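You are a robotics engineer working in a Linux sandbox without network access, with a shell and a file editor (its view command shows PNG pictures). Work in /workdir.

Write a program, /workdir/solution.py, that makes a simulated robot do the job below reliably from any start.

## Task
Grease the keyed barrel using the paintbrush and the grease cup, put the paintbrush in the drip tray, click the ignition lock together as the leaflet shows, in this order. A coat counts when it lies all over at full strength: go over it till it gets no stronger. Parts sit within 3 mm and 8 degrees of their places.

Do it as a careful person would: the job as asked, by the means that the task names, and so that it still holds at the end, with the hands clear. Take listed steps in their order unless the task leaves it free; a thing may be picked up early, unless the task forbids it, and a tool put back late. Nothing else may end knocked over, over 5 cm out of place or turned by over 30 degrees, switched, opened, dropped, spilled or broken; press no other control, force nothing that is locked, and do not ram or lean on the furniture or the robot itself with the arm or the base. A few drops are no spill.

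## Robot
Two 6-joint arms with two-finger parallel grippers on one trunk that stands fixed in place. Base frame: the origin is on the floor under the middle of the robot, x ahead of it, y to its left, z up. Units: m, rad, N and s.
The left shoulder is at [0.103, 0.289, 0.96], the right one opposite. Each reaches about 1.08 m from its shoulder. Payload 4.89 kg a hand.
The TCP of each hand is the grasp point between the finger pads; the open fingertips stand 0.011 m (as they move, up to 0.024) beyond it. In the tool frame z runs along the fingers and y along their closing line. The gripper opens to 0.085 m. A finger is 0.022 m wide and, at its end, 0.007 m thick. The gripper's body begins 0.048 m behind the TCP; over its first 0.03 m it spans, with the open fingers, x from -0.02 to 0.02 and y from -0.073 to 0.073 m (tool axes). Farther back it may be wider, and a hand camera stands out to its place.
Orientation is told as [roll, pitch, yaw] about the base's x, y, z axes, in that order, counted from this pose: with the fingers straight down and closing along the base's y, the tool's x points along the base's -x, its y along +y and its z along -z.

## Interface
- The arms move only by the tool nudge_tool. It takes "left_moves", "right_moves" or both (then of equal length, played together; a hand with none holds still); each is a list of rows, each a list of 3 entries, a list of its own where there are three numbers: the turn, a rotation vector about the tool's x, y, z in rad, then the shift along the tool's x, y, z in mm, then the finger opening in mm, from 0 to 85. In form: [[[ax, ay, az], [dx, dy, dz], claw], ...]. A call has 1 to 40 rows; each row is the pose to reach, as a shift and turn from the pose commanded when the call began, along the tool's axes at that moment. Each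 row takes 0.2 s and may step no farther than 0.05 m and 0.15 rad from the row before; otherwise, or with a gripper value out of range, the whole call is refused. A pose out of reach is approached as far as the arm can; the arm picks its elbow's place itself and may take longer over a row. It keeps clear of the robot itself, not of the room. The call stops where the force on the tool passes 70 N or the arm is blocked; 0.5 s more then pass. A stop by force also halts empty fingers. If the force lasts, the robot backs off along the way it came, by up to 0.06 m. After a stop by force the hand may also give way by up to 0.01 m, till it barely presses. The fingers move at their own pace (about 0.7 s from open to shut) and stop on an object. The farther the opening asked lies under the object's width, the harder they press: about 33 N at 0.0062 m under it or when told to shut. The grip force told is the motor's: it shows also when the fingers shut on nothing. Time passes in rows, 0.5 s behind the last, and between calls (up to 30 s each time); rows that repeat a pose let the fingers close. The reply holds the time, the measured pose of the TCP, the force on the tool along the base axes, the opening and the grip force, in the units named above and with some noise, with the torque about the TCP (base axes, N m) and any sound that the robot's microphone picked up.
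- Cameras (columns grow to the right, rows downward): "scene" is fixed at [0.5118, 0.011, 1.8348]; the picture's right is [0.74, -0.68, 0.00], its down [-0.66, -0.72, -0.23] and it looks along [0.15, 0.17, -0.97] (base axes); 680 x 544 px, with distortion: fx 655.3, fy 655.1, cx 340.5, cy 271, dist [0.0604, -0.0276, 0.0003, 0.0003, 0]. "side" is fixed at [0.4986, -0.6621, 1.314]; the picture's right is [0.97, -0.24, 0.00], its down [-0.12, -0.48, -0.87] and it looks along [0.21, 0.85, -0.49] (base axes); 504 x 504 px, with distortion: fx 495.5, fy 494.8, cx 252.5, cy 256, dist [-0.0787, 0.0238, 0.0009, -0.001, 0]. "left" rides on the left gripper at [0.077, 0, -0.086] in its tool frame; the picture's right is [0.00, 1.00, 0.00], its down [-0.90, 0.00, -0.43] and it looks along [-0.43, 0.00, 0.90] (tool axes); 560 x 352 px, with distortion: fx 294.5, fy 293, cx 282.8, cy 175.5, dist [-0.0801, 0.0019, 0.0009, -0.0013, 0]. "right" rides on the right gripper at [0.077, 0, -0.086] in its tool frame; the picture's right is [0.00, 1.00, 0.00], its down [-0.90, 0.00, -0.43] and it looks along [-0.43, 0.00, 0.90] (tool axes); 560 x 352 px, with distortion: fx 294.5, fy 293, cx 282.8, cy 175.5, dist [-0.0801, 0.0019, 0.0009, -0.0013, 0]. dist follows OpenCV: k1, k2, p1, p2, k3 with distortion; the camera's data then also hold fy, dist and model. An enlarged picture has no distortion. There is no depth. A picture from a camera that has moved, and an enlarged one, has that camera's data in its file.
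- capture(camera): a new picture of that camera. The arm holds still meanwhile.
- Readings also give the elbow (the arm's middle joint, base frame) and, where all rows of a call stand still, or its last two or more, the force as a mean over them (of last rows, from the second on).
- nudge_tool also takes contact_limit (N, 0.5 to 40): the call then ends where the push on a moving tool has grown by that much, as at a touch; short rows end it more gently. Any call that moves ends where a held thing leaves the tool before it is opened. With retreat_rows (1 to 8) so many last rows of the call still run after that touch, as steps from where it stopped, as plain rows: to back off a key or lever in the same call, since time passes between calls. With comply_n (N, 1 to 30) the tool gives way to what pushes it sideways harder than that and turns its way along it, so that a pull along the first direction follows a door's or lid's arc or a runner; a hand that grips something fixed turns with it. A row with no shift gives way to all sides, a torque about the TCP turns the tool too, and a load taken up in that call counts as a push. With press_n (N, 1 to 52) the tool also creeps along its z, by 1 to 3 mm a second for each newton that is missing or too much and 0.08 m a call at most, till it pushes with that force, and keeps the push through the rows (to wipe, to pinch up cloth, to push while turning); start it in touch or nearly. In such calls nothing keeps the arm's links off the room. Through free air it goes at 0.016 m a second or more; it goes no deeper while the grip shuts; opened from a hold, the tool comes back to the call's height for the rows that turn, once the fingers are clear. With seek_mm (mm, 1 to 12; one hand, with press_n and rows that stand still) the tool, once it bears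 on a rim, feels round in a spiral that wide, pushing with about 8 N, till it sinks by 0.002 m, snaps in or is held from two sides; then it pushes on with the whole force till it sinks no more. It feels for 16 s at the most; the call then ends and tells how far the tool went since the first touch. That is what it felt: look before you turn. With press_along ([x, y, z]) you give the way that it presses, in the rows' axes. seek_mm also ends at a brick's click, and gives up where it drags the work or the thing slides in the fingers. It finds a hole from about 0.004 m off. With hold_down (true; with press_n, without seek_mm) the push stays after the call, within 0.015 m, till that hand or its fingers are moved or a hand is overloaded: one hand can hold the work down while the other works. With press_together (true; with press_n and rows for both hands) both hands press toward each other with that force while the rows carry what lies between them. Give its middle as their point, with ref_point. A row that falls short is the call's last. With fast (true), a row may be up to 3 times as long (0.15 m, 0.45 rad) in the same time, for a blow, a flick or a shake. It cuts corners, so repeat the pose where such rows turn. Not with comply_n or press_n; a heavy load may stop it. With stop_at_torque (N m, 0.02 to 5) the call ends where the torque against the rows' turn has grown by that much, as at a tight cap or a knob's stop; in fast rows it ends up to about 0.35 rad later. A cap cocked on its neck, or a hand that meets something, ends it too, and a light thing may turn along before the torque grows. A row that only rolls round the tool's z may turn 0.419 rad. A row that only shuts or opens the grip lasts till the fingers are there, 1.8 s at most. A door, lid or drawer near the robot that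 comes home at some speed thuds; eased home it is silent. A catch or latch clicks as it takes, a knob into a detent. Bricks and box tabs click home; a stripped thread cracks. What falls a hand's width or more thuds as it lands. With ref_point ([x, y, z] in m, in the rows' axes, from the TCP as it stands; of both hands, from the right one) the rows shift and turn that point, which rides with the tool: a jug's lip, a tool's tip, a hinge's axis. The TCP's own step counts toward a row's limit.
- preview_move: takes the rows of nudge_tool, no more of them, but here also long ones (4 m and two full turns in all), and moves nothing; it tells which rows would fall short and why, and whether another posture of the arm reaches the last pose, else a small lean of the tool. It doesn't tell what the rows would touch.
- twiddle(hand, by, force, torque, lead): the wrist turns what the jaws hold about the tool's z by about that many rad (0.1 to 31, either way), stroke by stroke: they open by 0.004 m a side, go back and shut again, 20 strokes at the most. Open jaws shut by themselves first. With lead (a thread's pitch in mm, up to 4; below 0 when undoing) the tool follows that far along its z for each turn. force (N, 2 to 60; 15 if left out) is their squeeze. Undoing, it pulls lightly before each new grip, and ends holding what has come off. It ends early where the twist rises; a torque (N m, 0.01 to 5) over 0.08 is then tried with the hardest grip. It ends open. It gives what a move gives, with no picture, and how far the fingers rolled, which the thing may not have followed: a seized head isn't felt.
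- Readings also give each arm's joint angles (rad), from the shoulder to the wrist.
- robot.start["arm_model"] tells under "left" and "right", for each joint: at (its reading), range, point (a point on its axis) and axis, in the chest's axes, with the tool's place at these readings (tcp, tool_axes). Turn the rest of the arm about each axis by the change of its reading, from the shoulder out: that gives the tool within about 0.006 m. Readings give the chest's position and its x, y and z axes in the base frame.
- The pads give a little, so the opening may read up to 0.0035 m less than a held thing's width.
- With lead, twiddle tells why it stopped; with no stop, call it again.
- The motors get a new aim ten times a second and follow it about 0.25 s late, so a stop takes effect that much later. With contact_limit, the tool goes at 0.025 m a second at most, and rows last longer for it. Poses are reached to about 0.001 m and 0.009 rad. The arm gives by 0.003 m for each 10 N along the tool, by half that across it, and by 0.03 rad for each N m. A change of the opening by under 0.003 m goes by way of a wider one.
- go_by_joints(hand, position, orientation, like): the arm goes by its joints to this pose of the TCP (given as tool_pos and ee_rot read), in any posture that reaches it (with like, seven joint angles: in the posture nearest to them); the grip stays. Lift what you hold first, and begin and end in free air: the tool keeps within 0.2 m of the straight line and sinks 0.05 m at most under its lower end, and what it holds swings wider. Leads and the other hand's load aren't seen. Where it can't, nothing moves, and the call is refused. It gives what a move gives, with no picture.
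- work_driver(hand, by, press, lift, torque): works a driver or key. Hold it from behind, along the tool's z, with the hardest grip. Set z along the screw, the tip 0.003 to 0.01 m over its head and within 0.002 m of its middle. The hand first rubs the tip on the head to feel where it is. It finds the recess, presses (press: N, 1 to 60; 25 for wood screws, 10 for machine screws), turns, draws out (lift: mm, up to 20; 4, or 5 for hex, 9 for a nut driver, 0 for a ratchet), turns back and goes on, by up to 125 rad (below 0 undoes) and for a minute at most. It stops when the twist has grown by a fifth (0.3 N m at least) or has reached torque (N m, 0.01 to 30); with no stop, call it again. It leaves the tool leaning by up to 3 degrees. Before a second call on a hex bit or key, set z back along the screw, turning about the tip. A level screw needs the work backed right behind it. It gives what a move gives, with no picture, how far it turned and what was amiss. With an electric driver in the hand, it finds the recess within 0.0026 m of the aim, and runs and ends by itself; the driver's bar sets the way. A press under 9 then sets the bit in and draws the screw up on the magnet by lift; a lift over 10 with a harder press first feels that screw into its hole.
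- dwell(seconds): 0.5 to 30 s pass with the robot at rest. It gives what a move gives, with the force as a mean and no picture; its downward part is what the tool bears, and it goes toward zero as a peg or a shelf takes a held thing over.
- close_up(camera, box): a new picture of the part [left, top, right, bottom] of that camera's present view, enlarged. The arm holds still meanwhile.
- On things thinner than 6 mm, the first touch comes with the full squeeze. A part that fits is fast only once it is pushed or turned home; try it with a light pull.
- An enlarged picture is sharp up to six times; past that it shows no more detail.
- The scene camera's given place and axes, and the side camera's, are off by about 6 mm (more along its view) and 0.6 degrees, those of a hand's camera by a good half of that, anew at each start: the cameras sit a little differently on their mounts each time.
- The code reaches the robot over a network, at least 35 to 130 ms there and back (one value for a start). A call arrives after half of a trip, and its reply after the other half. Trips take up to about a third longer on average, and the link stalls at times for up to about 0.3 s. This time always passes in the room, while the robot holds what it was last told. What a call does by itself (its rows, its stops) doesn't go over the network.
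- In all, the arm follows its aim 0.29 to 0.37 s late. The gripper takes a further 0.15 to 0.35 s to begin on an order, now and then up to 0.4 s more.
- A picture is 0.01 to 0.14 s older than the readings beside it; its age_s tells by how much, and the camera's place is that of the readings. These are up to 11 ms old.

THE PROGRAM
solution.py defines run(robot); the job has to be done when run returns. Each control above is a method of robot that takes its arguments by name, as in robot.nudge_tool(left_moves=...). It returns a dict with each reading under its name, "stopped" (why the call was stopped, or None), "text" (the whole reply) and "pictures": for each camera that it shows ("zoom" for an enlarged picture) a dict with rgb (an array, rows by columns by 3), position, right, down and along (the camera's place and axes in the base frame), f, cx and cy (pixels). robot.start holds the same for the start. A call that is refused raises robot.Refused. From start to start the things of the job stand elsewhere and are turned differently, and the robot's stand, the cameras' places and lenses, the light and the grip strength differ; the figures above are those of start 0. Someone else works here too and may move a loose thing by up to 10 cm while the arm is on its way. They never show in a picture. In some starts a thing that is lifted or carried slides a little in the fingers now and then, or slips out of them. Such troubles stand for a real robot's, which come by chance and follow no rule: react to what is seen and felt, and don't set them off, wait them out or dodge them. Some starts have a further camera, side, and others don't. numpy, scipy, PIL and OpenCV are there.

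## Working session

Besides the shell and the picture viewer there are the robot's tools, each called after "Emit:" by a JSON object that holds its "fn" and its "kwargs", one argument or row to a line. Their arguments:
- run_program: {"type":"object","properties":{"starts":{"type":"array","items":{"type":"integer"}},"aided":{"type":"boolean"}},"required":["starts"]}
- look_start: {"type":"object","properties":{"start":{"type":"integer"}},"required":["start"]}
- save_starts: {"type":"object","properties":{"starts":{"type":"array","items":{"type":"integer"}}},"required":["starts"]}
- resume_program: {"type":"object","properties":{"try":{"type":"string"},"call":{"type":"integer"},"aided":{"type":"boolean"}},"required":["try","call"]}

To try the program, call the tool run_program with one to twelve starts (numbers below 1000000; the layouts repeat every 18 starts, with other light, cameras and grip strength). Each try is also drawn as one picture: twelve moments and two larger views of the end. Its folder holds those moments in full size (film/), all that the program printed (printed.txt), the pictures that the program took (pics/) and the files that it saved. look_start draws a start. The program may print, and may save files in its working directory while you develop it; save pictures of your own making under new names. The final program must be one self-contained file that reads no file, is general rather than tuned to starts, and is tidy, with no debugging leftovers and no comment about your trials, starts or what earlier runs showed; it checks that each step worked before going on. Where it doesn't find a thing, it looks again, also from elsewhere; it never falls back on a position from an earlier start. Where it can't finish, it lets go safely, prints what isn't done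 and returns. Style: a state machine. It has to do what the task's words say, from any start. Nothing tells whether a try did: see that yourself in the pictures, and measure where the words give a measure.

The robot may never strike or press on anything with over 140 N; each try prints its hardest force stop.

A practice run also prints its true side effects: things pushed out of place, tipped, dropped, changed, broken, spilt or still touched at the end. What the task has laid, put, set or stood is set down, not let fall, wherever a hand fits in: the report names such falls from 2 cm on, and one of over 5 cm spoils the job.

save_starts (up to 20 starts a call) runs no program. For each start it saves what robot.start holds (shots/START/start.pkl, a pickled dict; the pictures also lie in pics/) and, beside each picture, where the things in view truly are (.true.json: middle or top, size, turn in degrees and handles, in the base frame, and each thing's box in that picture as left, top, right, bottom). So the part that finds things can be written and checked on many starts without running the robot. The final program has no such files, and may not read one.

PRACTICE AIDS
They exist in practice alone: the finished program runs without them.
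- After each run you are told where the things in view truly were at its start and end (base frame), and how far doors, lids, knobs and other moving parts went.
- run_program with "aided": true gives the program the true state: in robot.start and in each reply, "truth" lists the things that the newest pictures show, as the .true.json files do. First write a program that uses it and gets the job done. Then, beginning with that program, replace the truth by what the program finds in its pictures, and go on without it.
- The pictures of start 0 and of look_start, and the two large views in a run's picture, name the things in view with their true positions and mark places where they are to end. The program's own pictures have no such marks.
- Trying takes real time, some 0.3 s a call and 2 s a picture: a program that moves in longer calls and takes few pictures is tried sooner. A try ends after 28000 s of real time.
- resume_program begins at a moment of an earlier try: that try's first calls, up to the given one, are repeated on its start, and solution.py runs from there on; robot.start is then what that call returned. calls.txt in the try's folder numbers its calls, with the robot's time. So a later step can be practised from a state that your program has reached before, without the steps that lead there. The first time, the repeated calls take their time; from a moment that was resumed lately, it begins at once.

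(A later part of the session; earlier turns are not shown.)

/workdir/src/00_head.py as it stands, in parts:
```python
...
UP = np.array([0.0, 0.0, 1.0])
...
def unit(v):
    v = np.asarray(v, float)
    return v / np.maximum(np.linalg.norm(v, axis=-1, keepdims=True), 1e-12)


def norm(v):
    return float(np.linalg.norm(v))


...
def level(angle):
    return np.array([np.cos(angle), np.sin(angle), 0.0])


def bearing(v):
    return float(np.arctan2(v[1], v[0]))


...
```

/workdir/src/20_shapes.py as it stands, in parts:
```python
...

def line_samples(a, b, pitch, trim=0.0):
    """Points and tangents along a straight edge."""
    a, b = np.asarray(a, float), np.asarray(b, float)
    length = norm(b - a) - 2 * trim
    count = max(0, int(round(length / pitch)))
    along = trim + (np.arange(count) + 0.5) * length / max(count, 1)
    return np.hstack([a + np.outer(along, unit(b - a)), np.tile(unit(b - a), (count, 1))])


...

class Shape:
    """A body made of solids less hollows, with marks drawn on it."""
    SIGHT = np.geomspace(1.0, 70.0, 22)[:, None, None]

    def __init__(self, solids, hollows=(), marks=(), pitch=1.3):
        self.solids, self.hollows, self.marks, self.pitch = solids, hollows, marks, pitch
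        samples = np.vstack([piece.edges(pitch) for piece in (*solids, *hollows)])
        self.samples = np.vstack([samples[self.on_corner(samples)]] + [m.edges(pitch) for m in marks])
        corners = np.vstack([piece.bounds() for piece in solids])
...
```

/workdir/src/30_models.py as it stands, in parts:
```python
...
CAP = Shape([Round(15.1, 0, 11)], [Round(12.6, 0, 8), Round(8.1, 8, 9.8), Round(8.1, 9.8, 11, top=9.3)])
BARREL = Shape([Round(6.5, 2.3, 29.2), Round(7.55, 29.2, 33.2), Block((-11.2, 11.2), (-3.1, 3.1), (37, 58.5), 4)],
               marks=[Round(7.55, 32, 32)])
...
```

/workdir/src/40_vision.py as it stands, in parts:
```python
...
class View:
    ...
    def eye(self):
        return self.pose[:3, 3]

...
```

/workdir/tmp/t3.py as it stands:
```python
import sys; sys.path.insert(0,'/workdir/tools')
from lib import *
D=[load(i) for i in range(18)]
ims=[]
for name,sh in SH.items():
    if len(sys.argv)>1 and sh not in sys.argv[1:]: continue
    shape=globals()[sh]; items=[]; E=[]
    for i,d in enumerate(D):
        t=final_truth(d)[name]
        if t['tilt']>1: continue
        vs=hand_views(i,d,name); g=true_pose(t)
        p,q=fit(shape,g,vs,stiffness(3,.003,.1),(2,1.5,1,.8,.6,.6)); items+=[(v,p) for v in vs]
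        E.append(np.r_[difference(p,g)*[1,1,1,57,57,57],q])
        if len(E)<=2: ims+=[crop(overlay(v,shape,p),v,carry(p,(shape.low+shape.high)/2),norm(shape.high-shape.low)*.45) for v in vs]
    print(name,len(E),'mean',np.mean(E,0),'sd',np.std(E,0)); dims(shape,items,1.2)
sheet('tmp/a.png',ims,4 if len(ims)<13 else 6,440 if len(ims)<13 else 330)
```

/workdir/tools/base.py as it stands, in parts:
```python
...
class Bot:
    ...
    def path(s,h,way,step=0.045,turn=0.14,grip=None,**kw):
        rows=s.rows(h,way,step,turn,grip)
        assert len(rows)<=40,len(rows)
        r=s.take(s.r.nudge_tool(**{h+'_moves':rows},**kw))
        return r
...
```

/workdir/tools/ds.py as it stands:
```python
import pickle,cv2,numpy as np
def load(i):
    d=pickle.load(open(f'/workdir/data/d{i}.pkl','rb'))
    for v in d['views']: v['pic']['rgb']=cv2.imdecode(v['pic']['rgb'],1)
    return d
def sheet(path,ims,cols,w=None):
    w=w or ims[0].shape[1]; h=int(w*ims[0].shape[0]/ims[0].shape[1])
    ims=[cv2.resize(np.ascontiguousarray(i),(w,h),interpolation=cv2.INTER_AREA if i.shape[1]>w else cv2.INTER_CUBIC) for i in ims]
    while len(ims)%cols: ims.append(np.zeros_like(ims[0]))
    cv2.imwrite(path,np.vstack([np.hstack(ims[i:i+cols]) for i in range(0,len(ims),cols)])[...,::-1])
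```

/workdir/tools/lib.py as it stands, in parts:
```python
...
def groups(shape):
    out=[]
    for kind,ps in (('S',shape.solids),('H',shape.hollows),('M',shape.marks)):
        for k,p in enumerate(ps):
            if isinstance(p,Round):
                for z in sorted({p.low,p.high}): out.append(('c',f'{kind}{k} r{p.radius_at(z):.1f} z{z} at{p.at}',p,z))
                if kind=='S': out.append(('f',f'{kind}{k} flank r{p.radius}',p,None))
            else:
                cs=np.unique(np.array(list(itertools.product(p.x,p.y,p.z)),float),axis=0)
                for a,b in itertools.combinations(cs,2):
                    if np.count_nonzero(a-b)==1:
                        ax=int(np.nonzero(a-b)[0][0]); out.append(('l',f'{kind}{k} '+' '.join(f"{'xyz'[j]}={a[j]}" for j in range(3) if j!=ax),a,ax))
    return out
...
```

View /workdir/tmp/a.png

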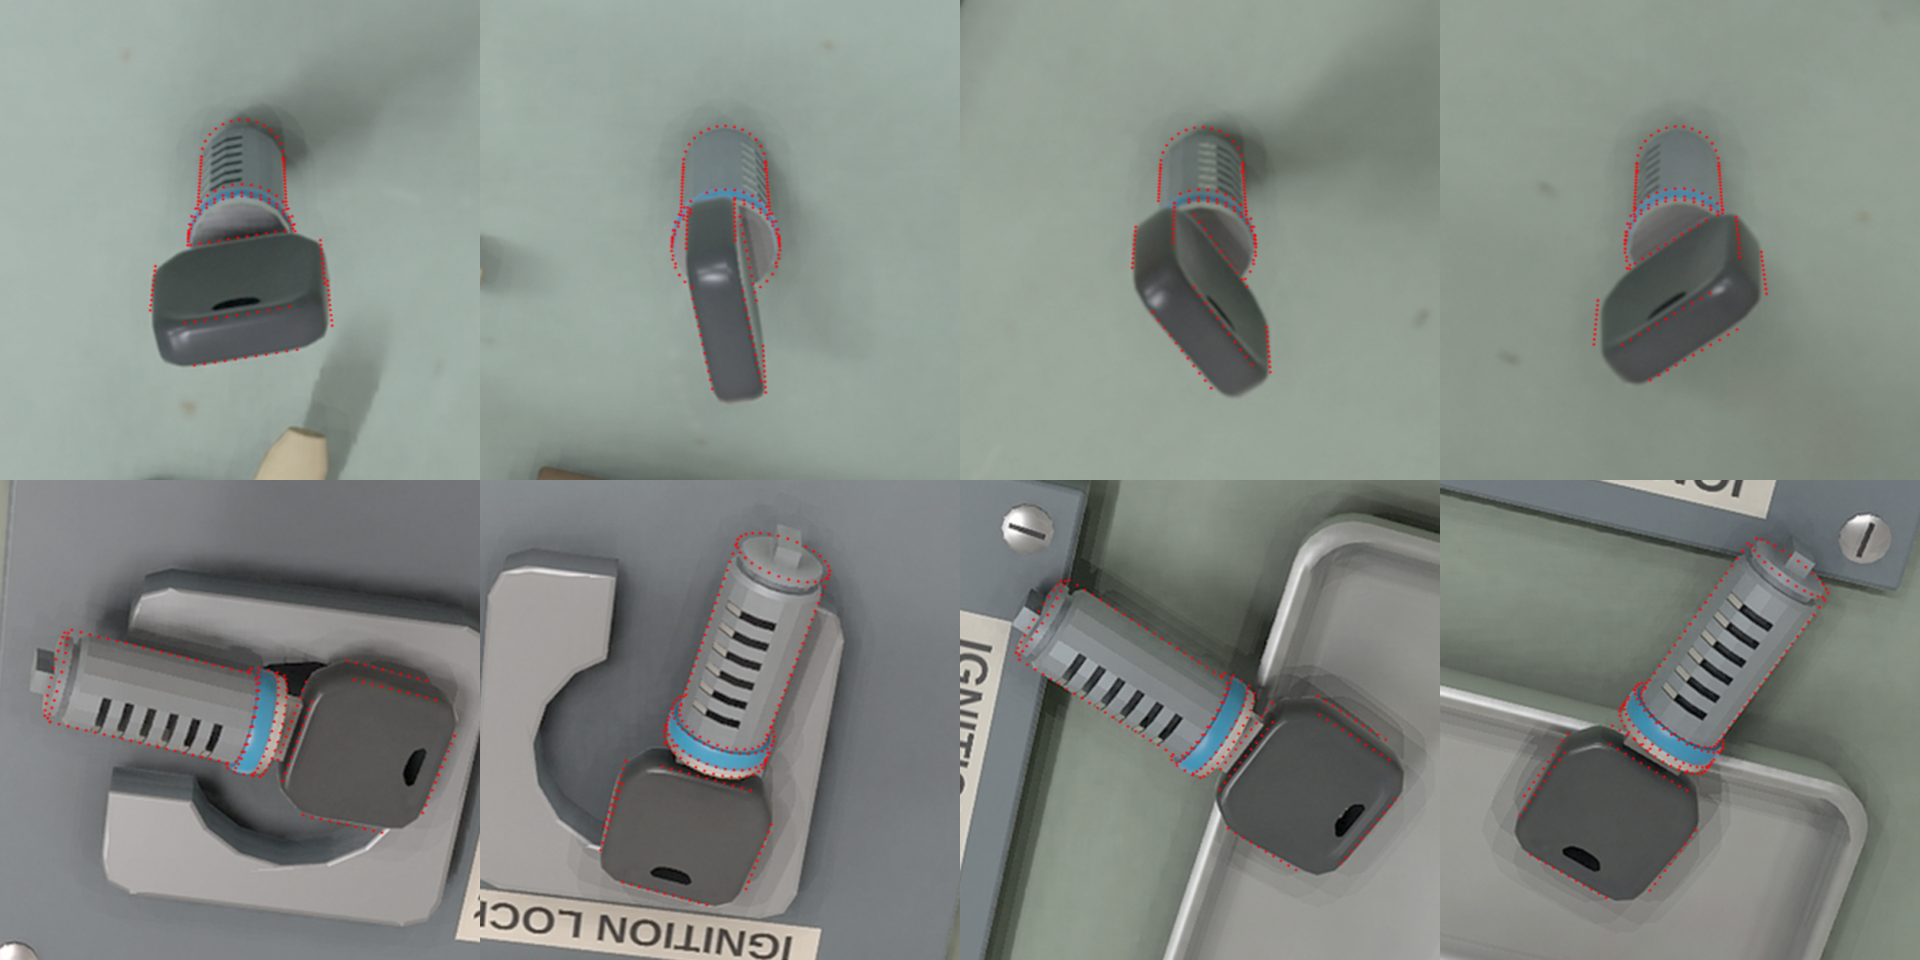

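```bash
cd /workdir; python3 - <<'E'
s=open('src/20_shapes.py').read()
a=s.index('def line_samples'); b=s.index('class Shape:')
s=s[:a]+'''def line_samples(a, b, pitch):
    """Points and tangents along a straight edge."""
    a, b = np.asarray(a, float), np.asarray(b, float)
    count = int(round(norm(b - a) / pitch))
    return np.hstack([a + np.outer(np.arange(count) + 0.5, b - a) / max(count, 1), np.tile(unit(b - a), (count, 1))])


def arc_samples(centre, radius, first, sweep, pitch):
    """Points and tangents along a level arc."""
    count = int(round(radius * sweep / pitch))
    angles = first + sweep * (np.arange(count) + 0.5) / max(count, 1)
    c, s = np.cos(angles), np.sin(angles)
    return np.c_[centre + radius * np.c_[c, s, 0 * c], -s, c, 0 * c]


@dataclass
class Round:
    """An upright cylinder, or a cone if it has another radius at its top."""
    radius: float
    low: float
    high: float
    top: float = None
    at: tuple = (0.0, 0.0)

    def radius_at(self, z):
        return np.interp(z, [self.low, self.high], [self.radius, self.top]) if self.top else self.radius

    def bounds(self):
        r = max(self.radius, self.top or 0)
        return [self.at[0] - r, self.at[1] - r, self.low], [self.at[0] + r, self.at[1] + r, self.high]

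    def distance(self, p):
        across = np.hypot(p[..., 0] - self.at[0], p[..., 1] - self.at[1]) - self.radius_at(p[..., 2])
        return np.maximum(across, np.maximum(self.low - p[..., 2], p[..., 2] - self.high))

    def edges(self, pitch):
        return np.vstack([arc_samples([*self.at, z], self.radius_at(z), 0, 2 * np.pi, pitch)
                          for z in {self.low, self.high}])

    def flanks(self, eye, pitch):
        """The two lines at which the wall turns away from the eye."""
        foot = np.array([*self.at, 0.0])
        half = np.arccos(self.radius / max(self.radius, norm((eye - foot)[:2])))
        ways = [level(bearing(eye - foot) + sign * half) for sign in (1, -1)]
        ends = [[foot + self.radius_at(z) * way + z * UP for z in (self.low, self.high)] for way in ways]
        return np.vstack([line_samples(a, b, pitch) for a, b in ends])


class Block:
    """A box between pairs of x, y and z; its corners are rounded about the given axis."""

    def __init__(self, x, y, z, rounded=0.5, axis=2):
        self.limits, self.rounded = np.transpose([x, y, z]).astype(float), rounded
        self.order = np.roll([0, 1, 2], 2 - axis)
        self.back = np.r_[np.argsort(self.order), np.argsort(self.order) + 3]
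        (x0, y0, self.low), (x1, y1, self.high) = self.limits[:, self.order] + np.outer([1, -1], [rounded, rounded, 0])
        self.corners = np.array([(x1, y1, 0), (x0, y1, 0), (x0, y0, 0), (x1, y0, 0)])

    def bounds(self):
        return self.limits

    def distance(self, p):
        a, b, c = (np.maximum(self.limits[0, k] - p[..., k], p[..., k] - self.limits[1, k]) for k in self.order)
        corner = np.hypot(np.maximum(a + self.rounded, 0), np.maximum(b + self.rounded, 0))
        return np.maximum(np.where(corner > 0, corner - self.rounded, np.maximum(a, b)), c)

    def edges(self, pitch):
        samples = []
        for z, k in itertools.product({self.low, self.high}, range(4)):
            out, corner = self.rounded * level(k * np.pi / 2), self.corners[k] + z * UP
            samples += [line_samples(self.corners[k - 1] + z * UP + out, corner + out, pitch),
                        arc_samples(corner, self.rounded, k * np.pi / 2, np.pi / 2, pitch)]
        return np.vstack(samples)[:, self.back]

    def flanks(self, eye, pitch):
        """The two corners at which the wall turns away from the eye."""
        sight, samples = bearing(eye[self.order] - self.corners.mean(axis=0)), []
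        for side in (sight + np.pi / 2, sight - np.pi / 2):
            foot = self.corners[int(side // (np.pi / 2)) % 4] + self.rounded * level(side)
            samples.append(line_samples(foot + self.low * UP, foot + self.high * UP, pitch))
        return np.vstack(samples)[:, self.back]


'''+s[b:]
open('src/20_shapes.py','w').write(s)
s=open('src/30_models.py').read()
a=s.index('BARREL = '); b=s.index('CUP = ')
s=s[:a]+'''BARREL = Shape([Round(6.5, 2.3, 29.2), Round(7.55, 29.2, 33.2), Block((-2.2, 2.2), (-1.2, 1.2), (0, 2.3)),
                Block((-11.4, 11.4), (-2.8, 2.8), (36.5, 58.7), 5.5, axis=1)], marks=[Round(7.55, 32, 32)])
'''+s[b:]
open('src/30_models.py','w').write(s)
s=open('tools/lib.py').read()
s=s.replace("cs=np.unique(np.array(list(itertools.product(p.x,p.y,p.z)),float),axis=0)","cs=np.unique(np.array(list(itertools.product(*p.limits.T)),float),axis=0)")
open('tools/lib.py','w').write(s)
E
python3 tmp/t3.py BARREL HOUSING BASE | cut -c1-130; python3 - <<'E'
import sys; sys.path.insert(0,'/workdir/tools')
from lib import *
print([tuple(int(v) for v in m[2][:2,3]) for m in pickle.load(open('/workdir/data/mosaics.pkl','rb'))])
E
```

```text
switch base 17 mean [ 0.13  0.09 -0.5   0.01 -0.01 -0.09  0.61] sd [0.3  0.31 0.53 0.01 0.01 0.59 0.05]
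S0 r16.2 z0.5 at(0.0, 0.0)           n=  1165 w=0.54 dr dz=[-0.09  0.54] inl=0.81
S0 r16.2 z24 at(0.0, 0.0)            n=  2652 w=0.60 dr dz=[-0.03 -0.12] inl=0.86
S0 flank r16.2                       n=  1128 w=0.60 dr=[-0.05] inl=0.83
S1 x=-27.3 z=1.5                     n=    84 w=0.51 dx dz=[0.01 0.23] inl=0.66
S1 y=-6.8 z=1.5                      n=    98 w=0.53 dy dz=[ 0.03 -0.25] inl=0.82
S1 x=-27.3 z=11.8                    n=   272 w=0.67 dx dz=[ 0.07 -0.36] inl=0.79
S1 y=-6.8 z=11.8                     n=   221 w=0.63 dy dz=[-0.06 -0.21] inl=0.72
S1 y=6.8 z=1.5                       n=   108 w=0.62 dy dz=[-0.01 -0.25] inl=0.96
S1 y=6.8 z=11.8                      n=   220 w=0.64 dy dz=[-0.05 -0.03] inl=0.83
H0 r11.5 z14 at(0.0, 0.0)            n=   949 w=0.50 dr dz=[ 0.13 -0.23] inl=0.79
H0 r11.5 z23 at(0.0, 0.0)            n=  3808 w=0.65 dr dz=[ 0.03 -0.01] inl=0.87
H1 r11.5 z23 at(0.0, 0.0)            n=  3808 w=0.65 dr dz=[ 0.03 -0.01] inl=0.87
H1 r12.5 z24 at(0.0, 0.0)            n=  2040 w=0.50 dr dz=[0.04 0.14] inl=0.91
ignition housing 17 mean [ 0.11  0.02 -1.31 -0.   -0.   -0.04  0.49] sd [0.32 0.25 0.58 0.01 0.01 0.32 0.03]
S0 r19.6 z0 at(0.0, 0.0)             n=  1291 w=0.47 dr dz=[0.04 0.13] inl=0.72
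S0 r19.6 z17.5 at(0.0, 0.0)          n=  2461 w=0.56 dr dz=[ 0.09 -0.22] inl=0.86
S0 flank r19.6                       n=   751 w=0.58 dr=[0.05] inl=0.79
S1 r12.2 z17.5 at(0.0, 0.0)          n=  1035 w=0.57 dr dz=[0.03 0.26] inl=0.82
S1 r12.2 z42 at(0.0, 0.0)            n=  2006 w=0.53 dr dz=[-0.14  0.51] inl=0.81
S1 flank r12.2                       n=  1292 w=0.43 dr=[-0.03] inl=0.66
S2 x=-7.0 z=11.0                     n=   228 w=0.61 dx dz=[-0.    1.82] inl=0.57
S2 y=-32.0 z=11.0                    n=   114 w=0.66 dy dz=[-0.33  1.64] inl=0.67
S2 x=-7.0 z=13.5                     n=   478 w=0.61 dx dz=[-0.03  0.03] inl=0.85
S2 y=-32.0 z=13.5                    n=   200 w=0.55 dy dz=[-0.35 -0.1 ] inl=0.85
S2 y=32.0 z=11.0                     n=    78 w=0.66 dy dz=[0.26 0.96] inl=0.66
S2 y=32.0 z=13.5                     n=   204 w=0.52 dy dz=[0.23 0.09] inl=0.88
S2 x=7.0 z=11.0                      n=   300 w=0.55 dx dz=[-0.    1.83] inl=0.72
S2 x=7.0 z=13.5                      n=   489 w=0.60 dx dz=[ 0.06 -0.08] inl=0.81
H1 r7.2 z13 at(0.0, 0.0)             n=   138 w=0.82 dr dz=[0.05 0.04] inl=0.33
H1 r7.2 z41 at(0.0, 0.0)             n=  2380 w=0.67 dr dz=[-0.17 -0.87] inl=0.61
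H2 r7.2 z41 at(0.0, 0.0)             n=  2380 w=0.67 dr dz=[-0.17 -0.87] inl=0.61
H2 r8.2 z42 at(0.0, 0.0)             n=  1360 w=0.68 dr dz=[ 0.01 -0.24] inl=0.68
H3 r3.2 z11 at(0, 26)                n=   267 w=0.60 dr dz=[0.   0.82] inl=0.39
H3 r3.2 z13.5 at(0, 26)              n=   469 w=0.71 dr dz=[-0.01 -0.07] inl=0.82
H4 r3.2 z11 at(0, -26)               n=   251 w=0.60 dr dz=[-0.02  0.17] inl=0.35
H4 r3.2 z13.5 at(0, -26)             n=   436 w=0.72 dr dz=[-0.    0.07] inl=0.84
keyed barrel 16 mean [ 0.04 -0.   -0.33  0.01 -0.01 -0.02  0.49] sd [0.33 0.25 0.49 0.02 0.02 0.7  0.03]
S0 r6.5 z2.3 at(0.0, 0.0)            n=   554 w=0.41 dr dz=[-0.22  0.8 ] inl=0.53
S0 flank r6.5                        n=  1013 w=0.44 dr=[-0.04] inl=0.80
S1 r7.5 z29.2 at(0.0, 0.0)           n=   571 w=0.59 dr dz=[-0.06  0.39] inl=0.64
S1 r7.5 z33.2 at(0.0, 0.0)           n=   603 w=0.61 dr dz=[-0.25 -0.95] inl=0.68
S1 flank r7.55                       n=   710 w=0.60 dr=[-0.11] inl=0.60
S3 x=-11.4 y=-2.8                    n=   227 w=0.69 dx dy=[ 0.24 -0.04] inl=0.65
S3 y=-2.8 z=36.5                     n=   126 w=0.61 dy dz=[0.01 0.09] inl=0.89
S3 y=-2.8 z=58.7                     n=   288 w=0.71 dy dz=[-0.19 -0.4 ] inl=0.83
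S3 x=-11.4 y=2.8                     n=   243 w=0.66 dx dy=[0.31 0.19] inl=0.56
S3 y=2.8 z=36.5                      n=   162 w=0.62 dy dz=[0.13 0.35] inl=0.74
S3 y=2.8 z=58.7                      n=   288 w=0.66 dy dz=[ 0.05 -0.18] inl=0.73
S3 x=11.4 y=-2.8                     n=   187 w=0.70 dx dy=[-0.48 -0.13] inl=0.68
S3 x=11.4 y=2.8                      n=   208 w=0.74 dx dy=[-0.19  0.07] inl=0.72
M0 r7.5 z32 at(0.0, 0.0)             n=   573 w=0.62 dr dz=[-0.12  0.12] inl=0.62
[(765, 82), (865, 32), (815, -67), (815, 82), (765, -17), (765, -17), (865, 32), (765, 32), (615, 32), (815, -17), (865, 32), (765, 32), (815, 132), (815, -67), (865, 32), (715, 82), (765, -17), (815, 82)]
```

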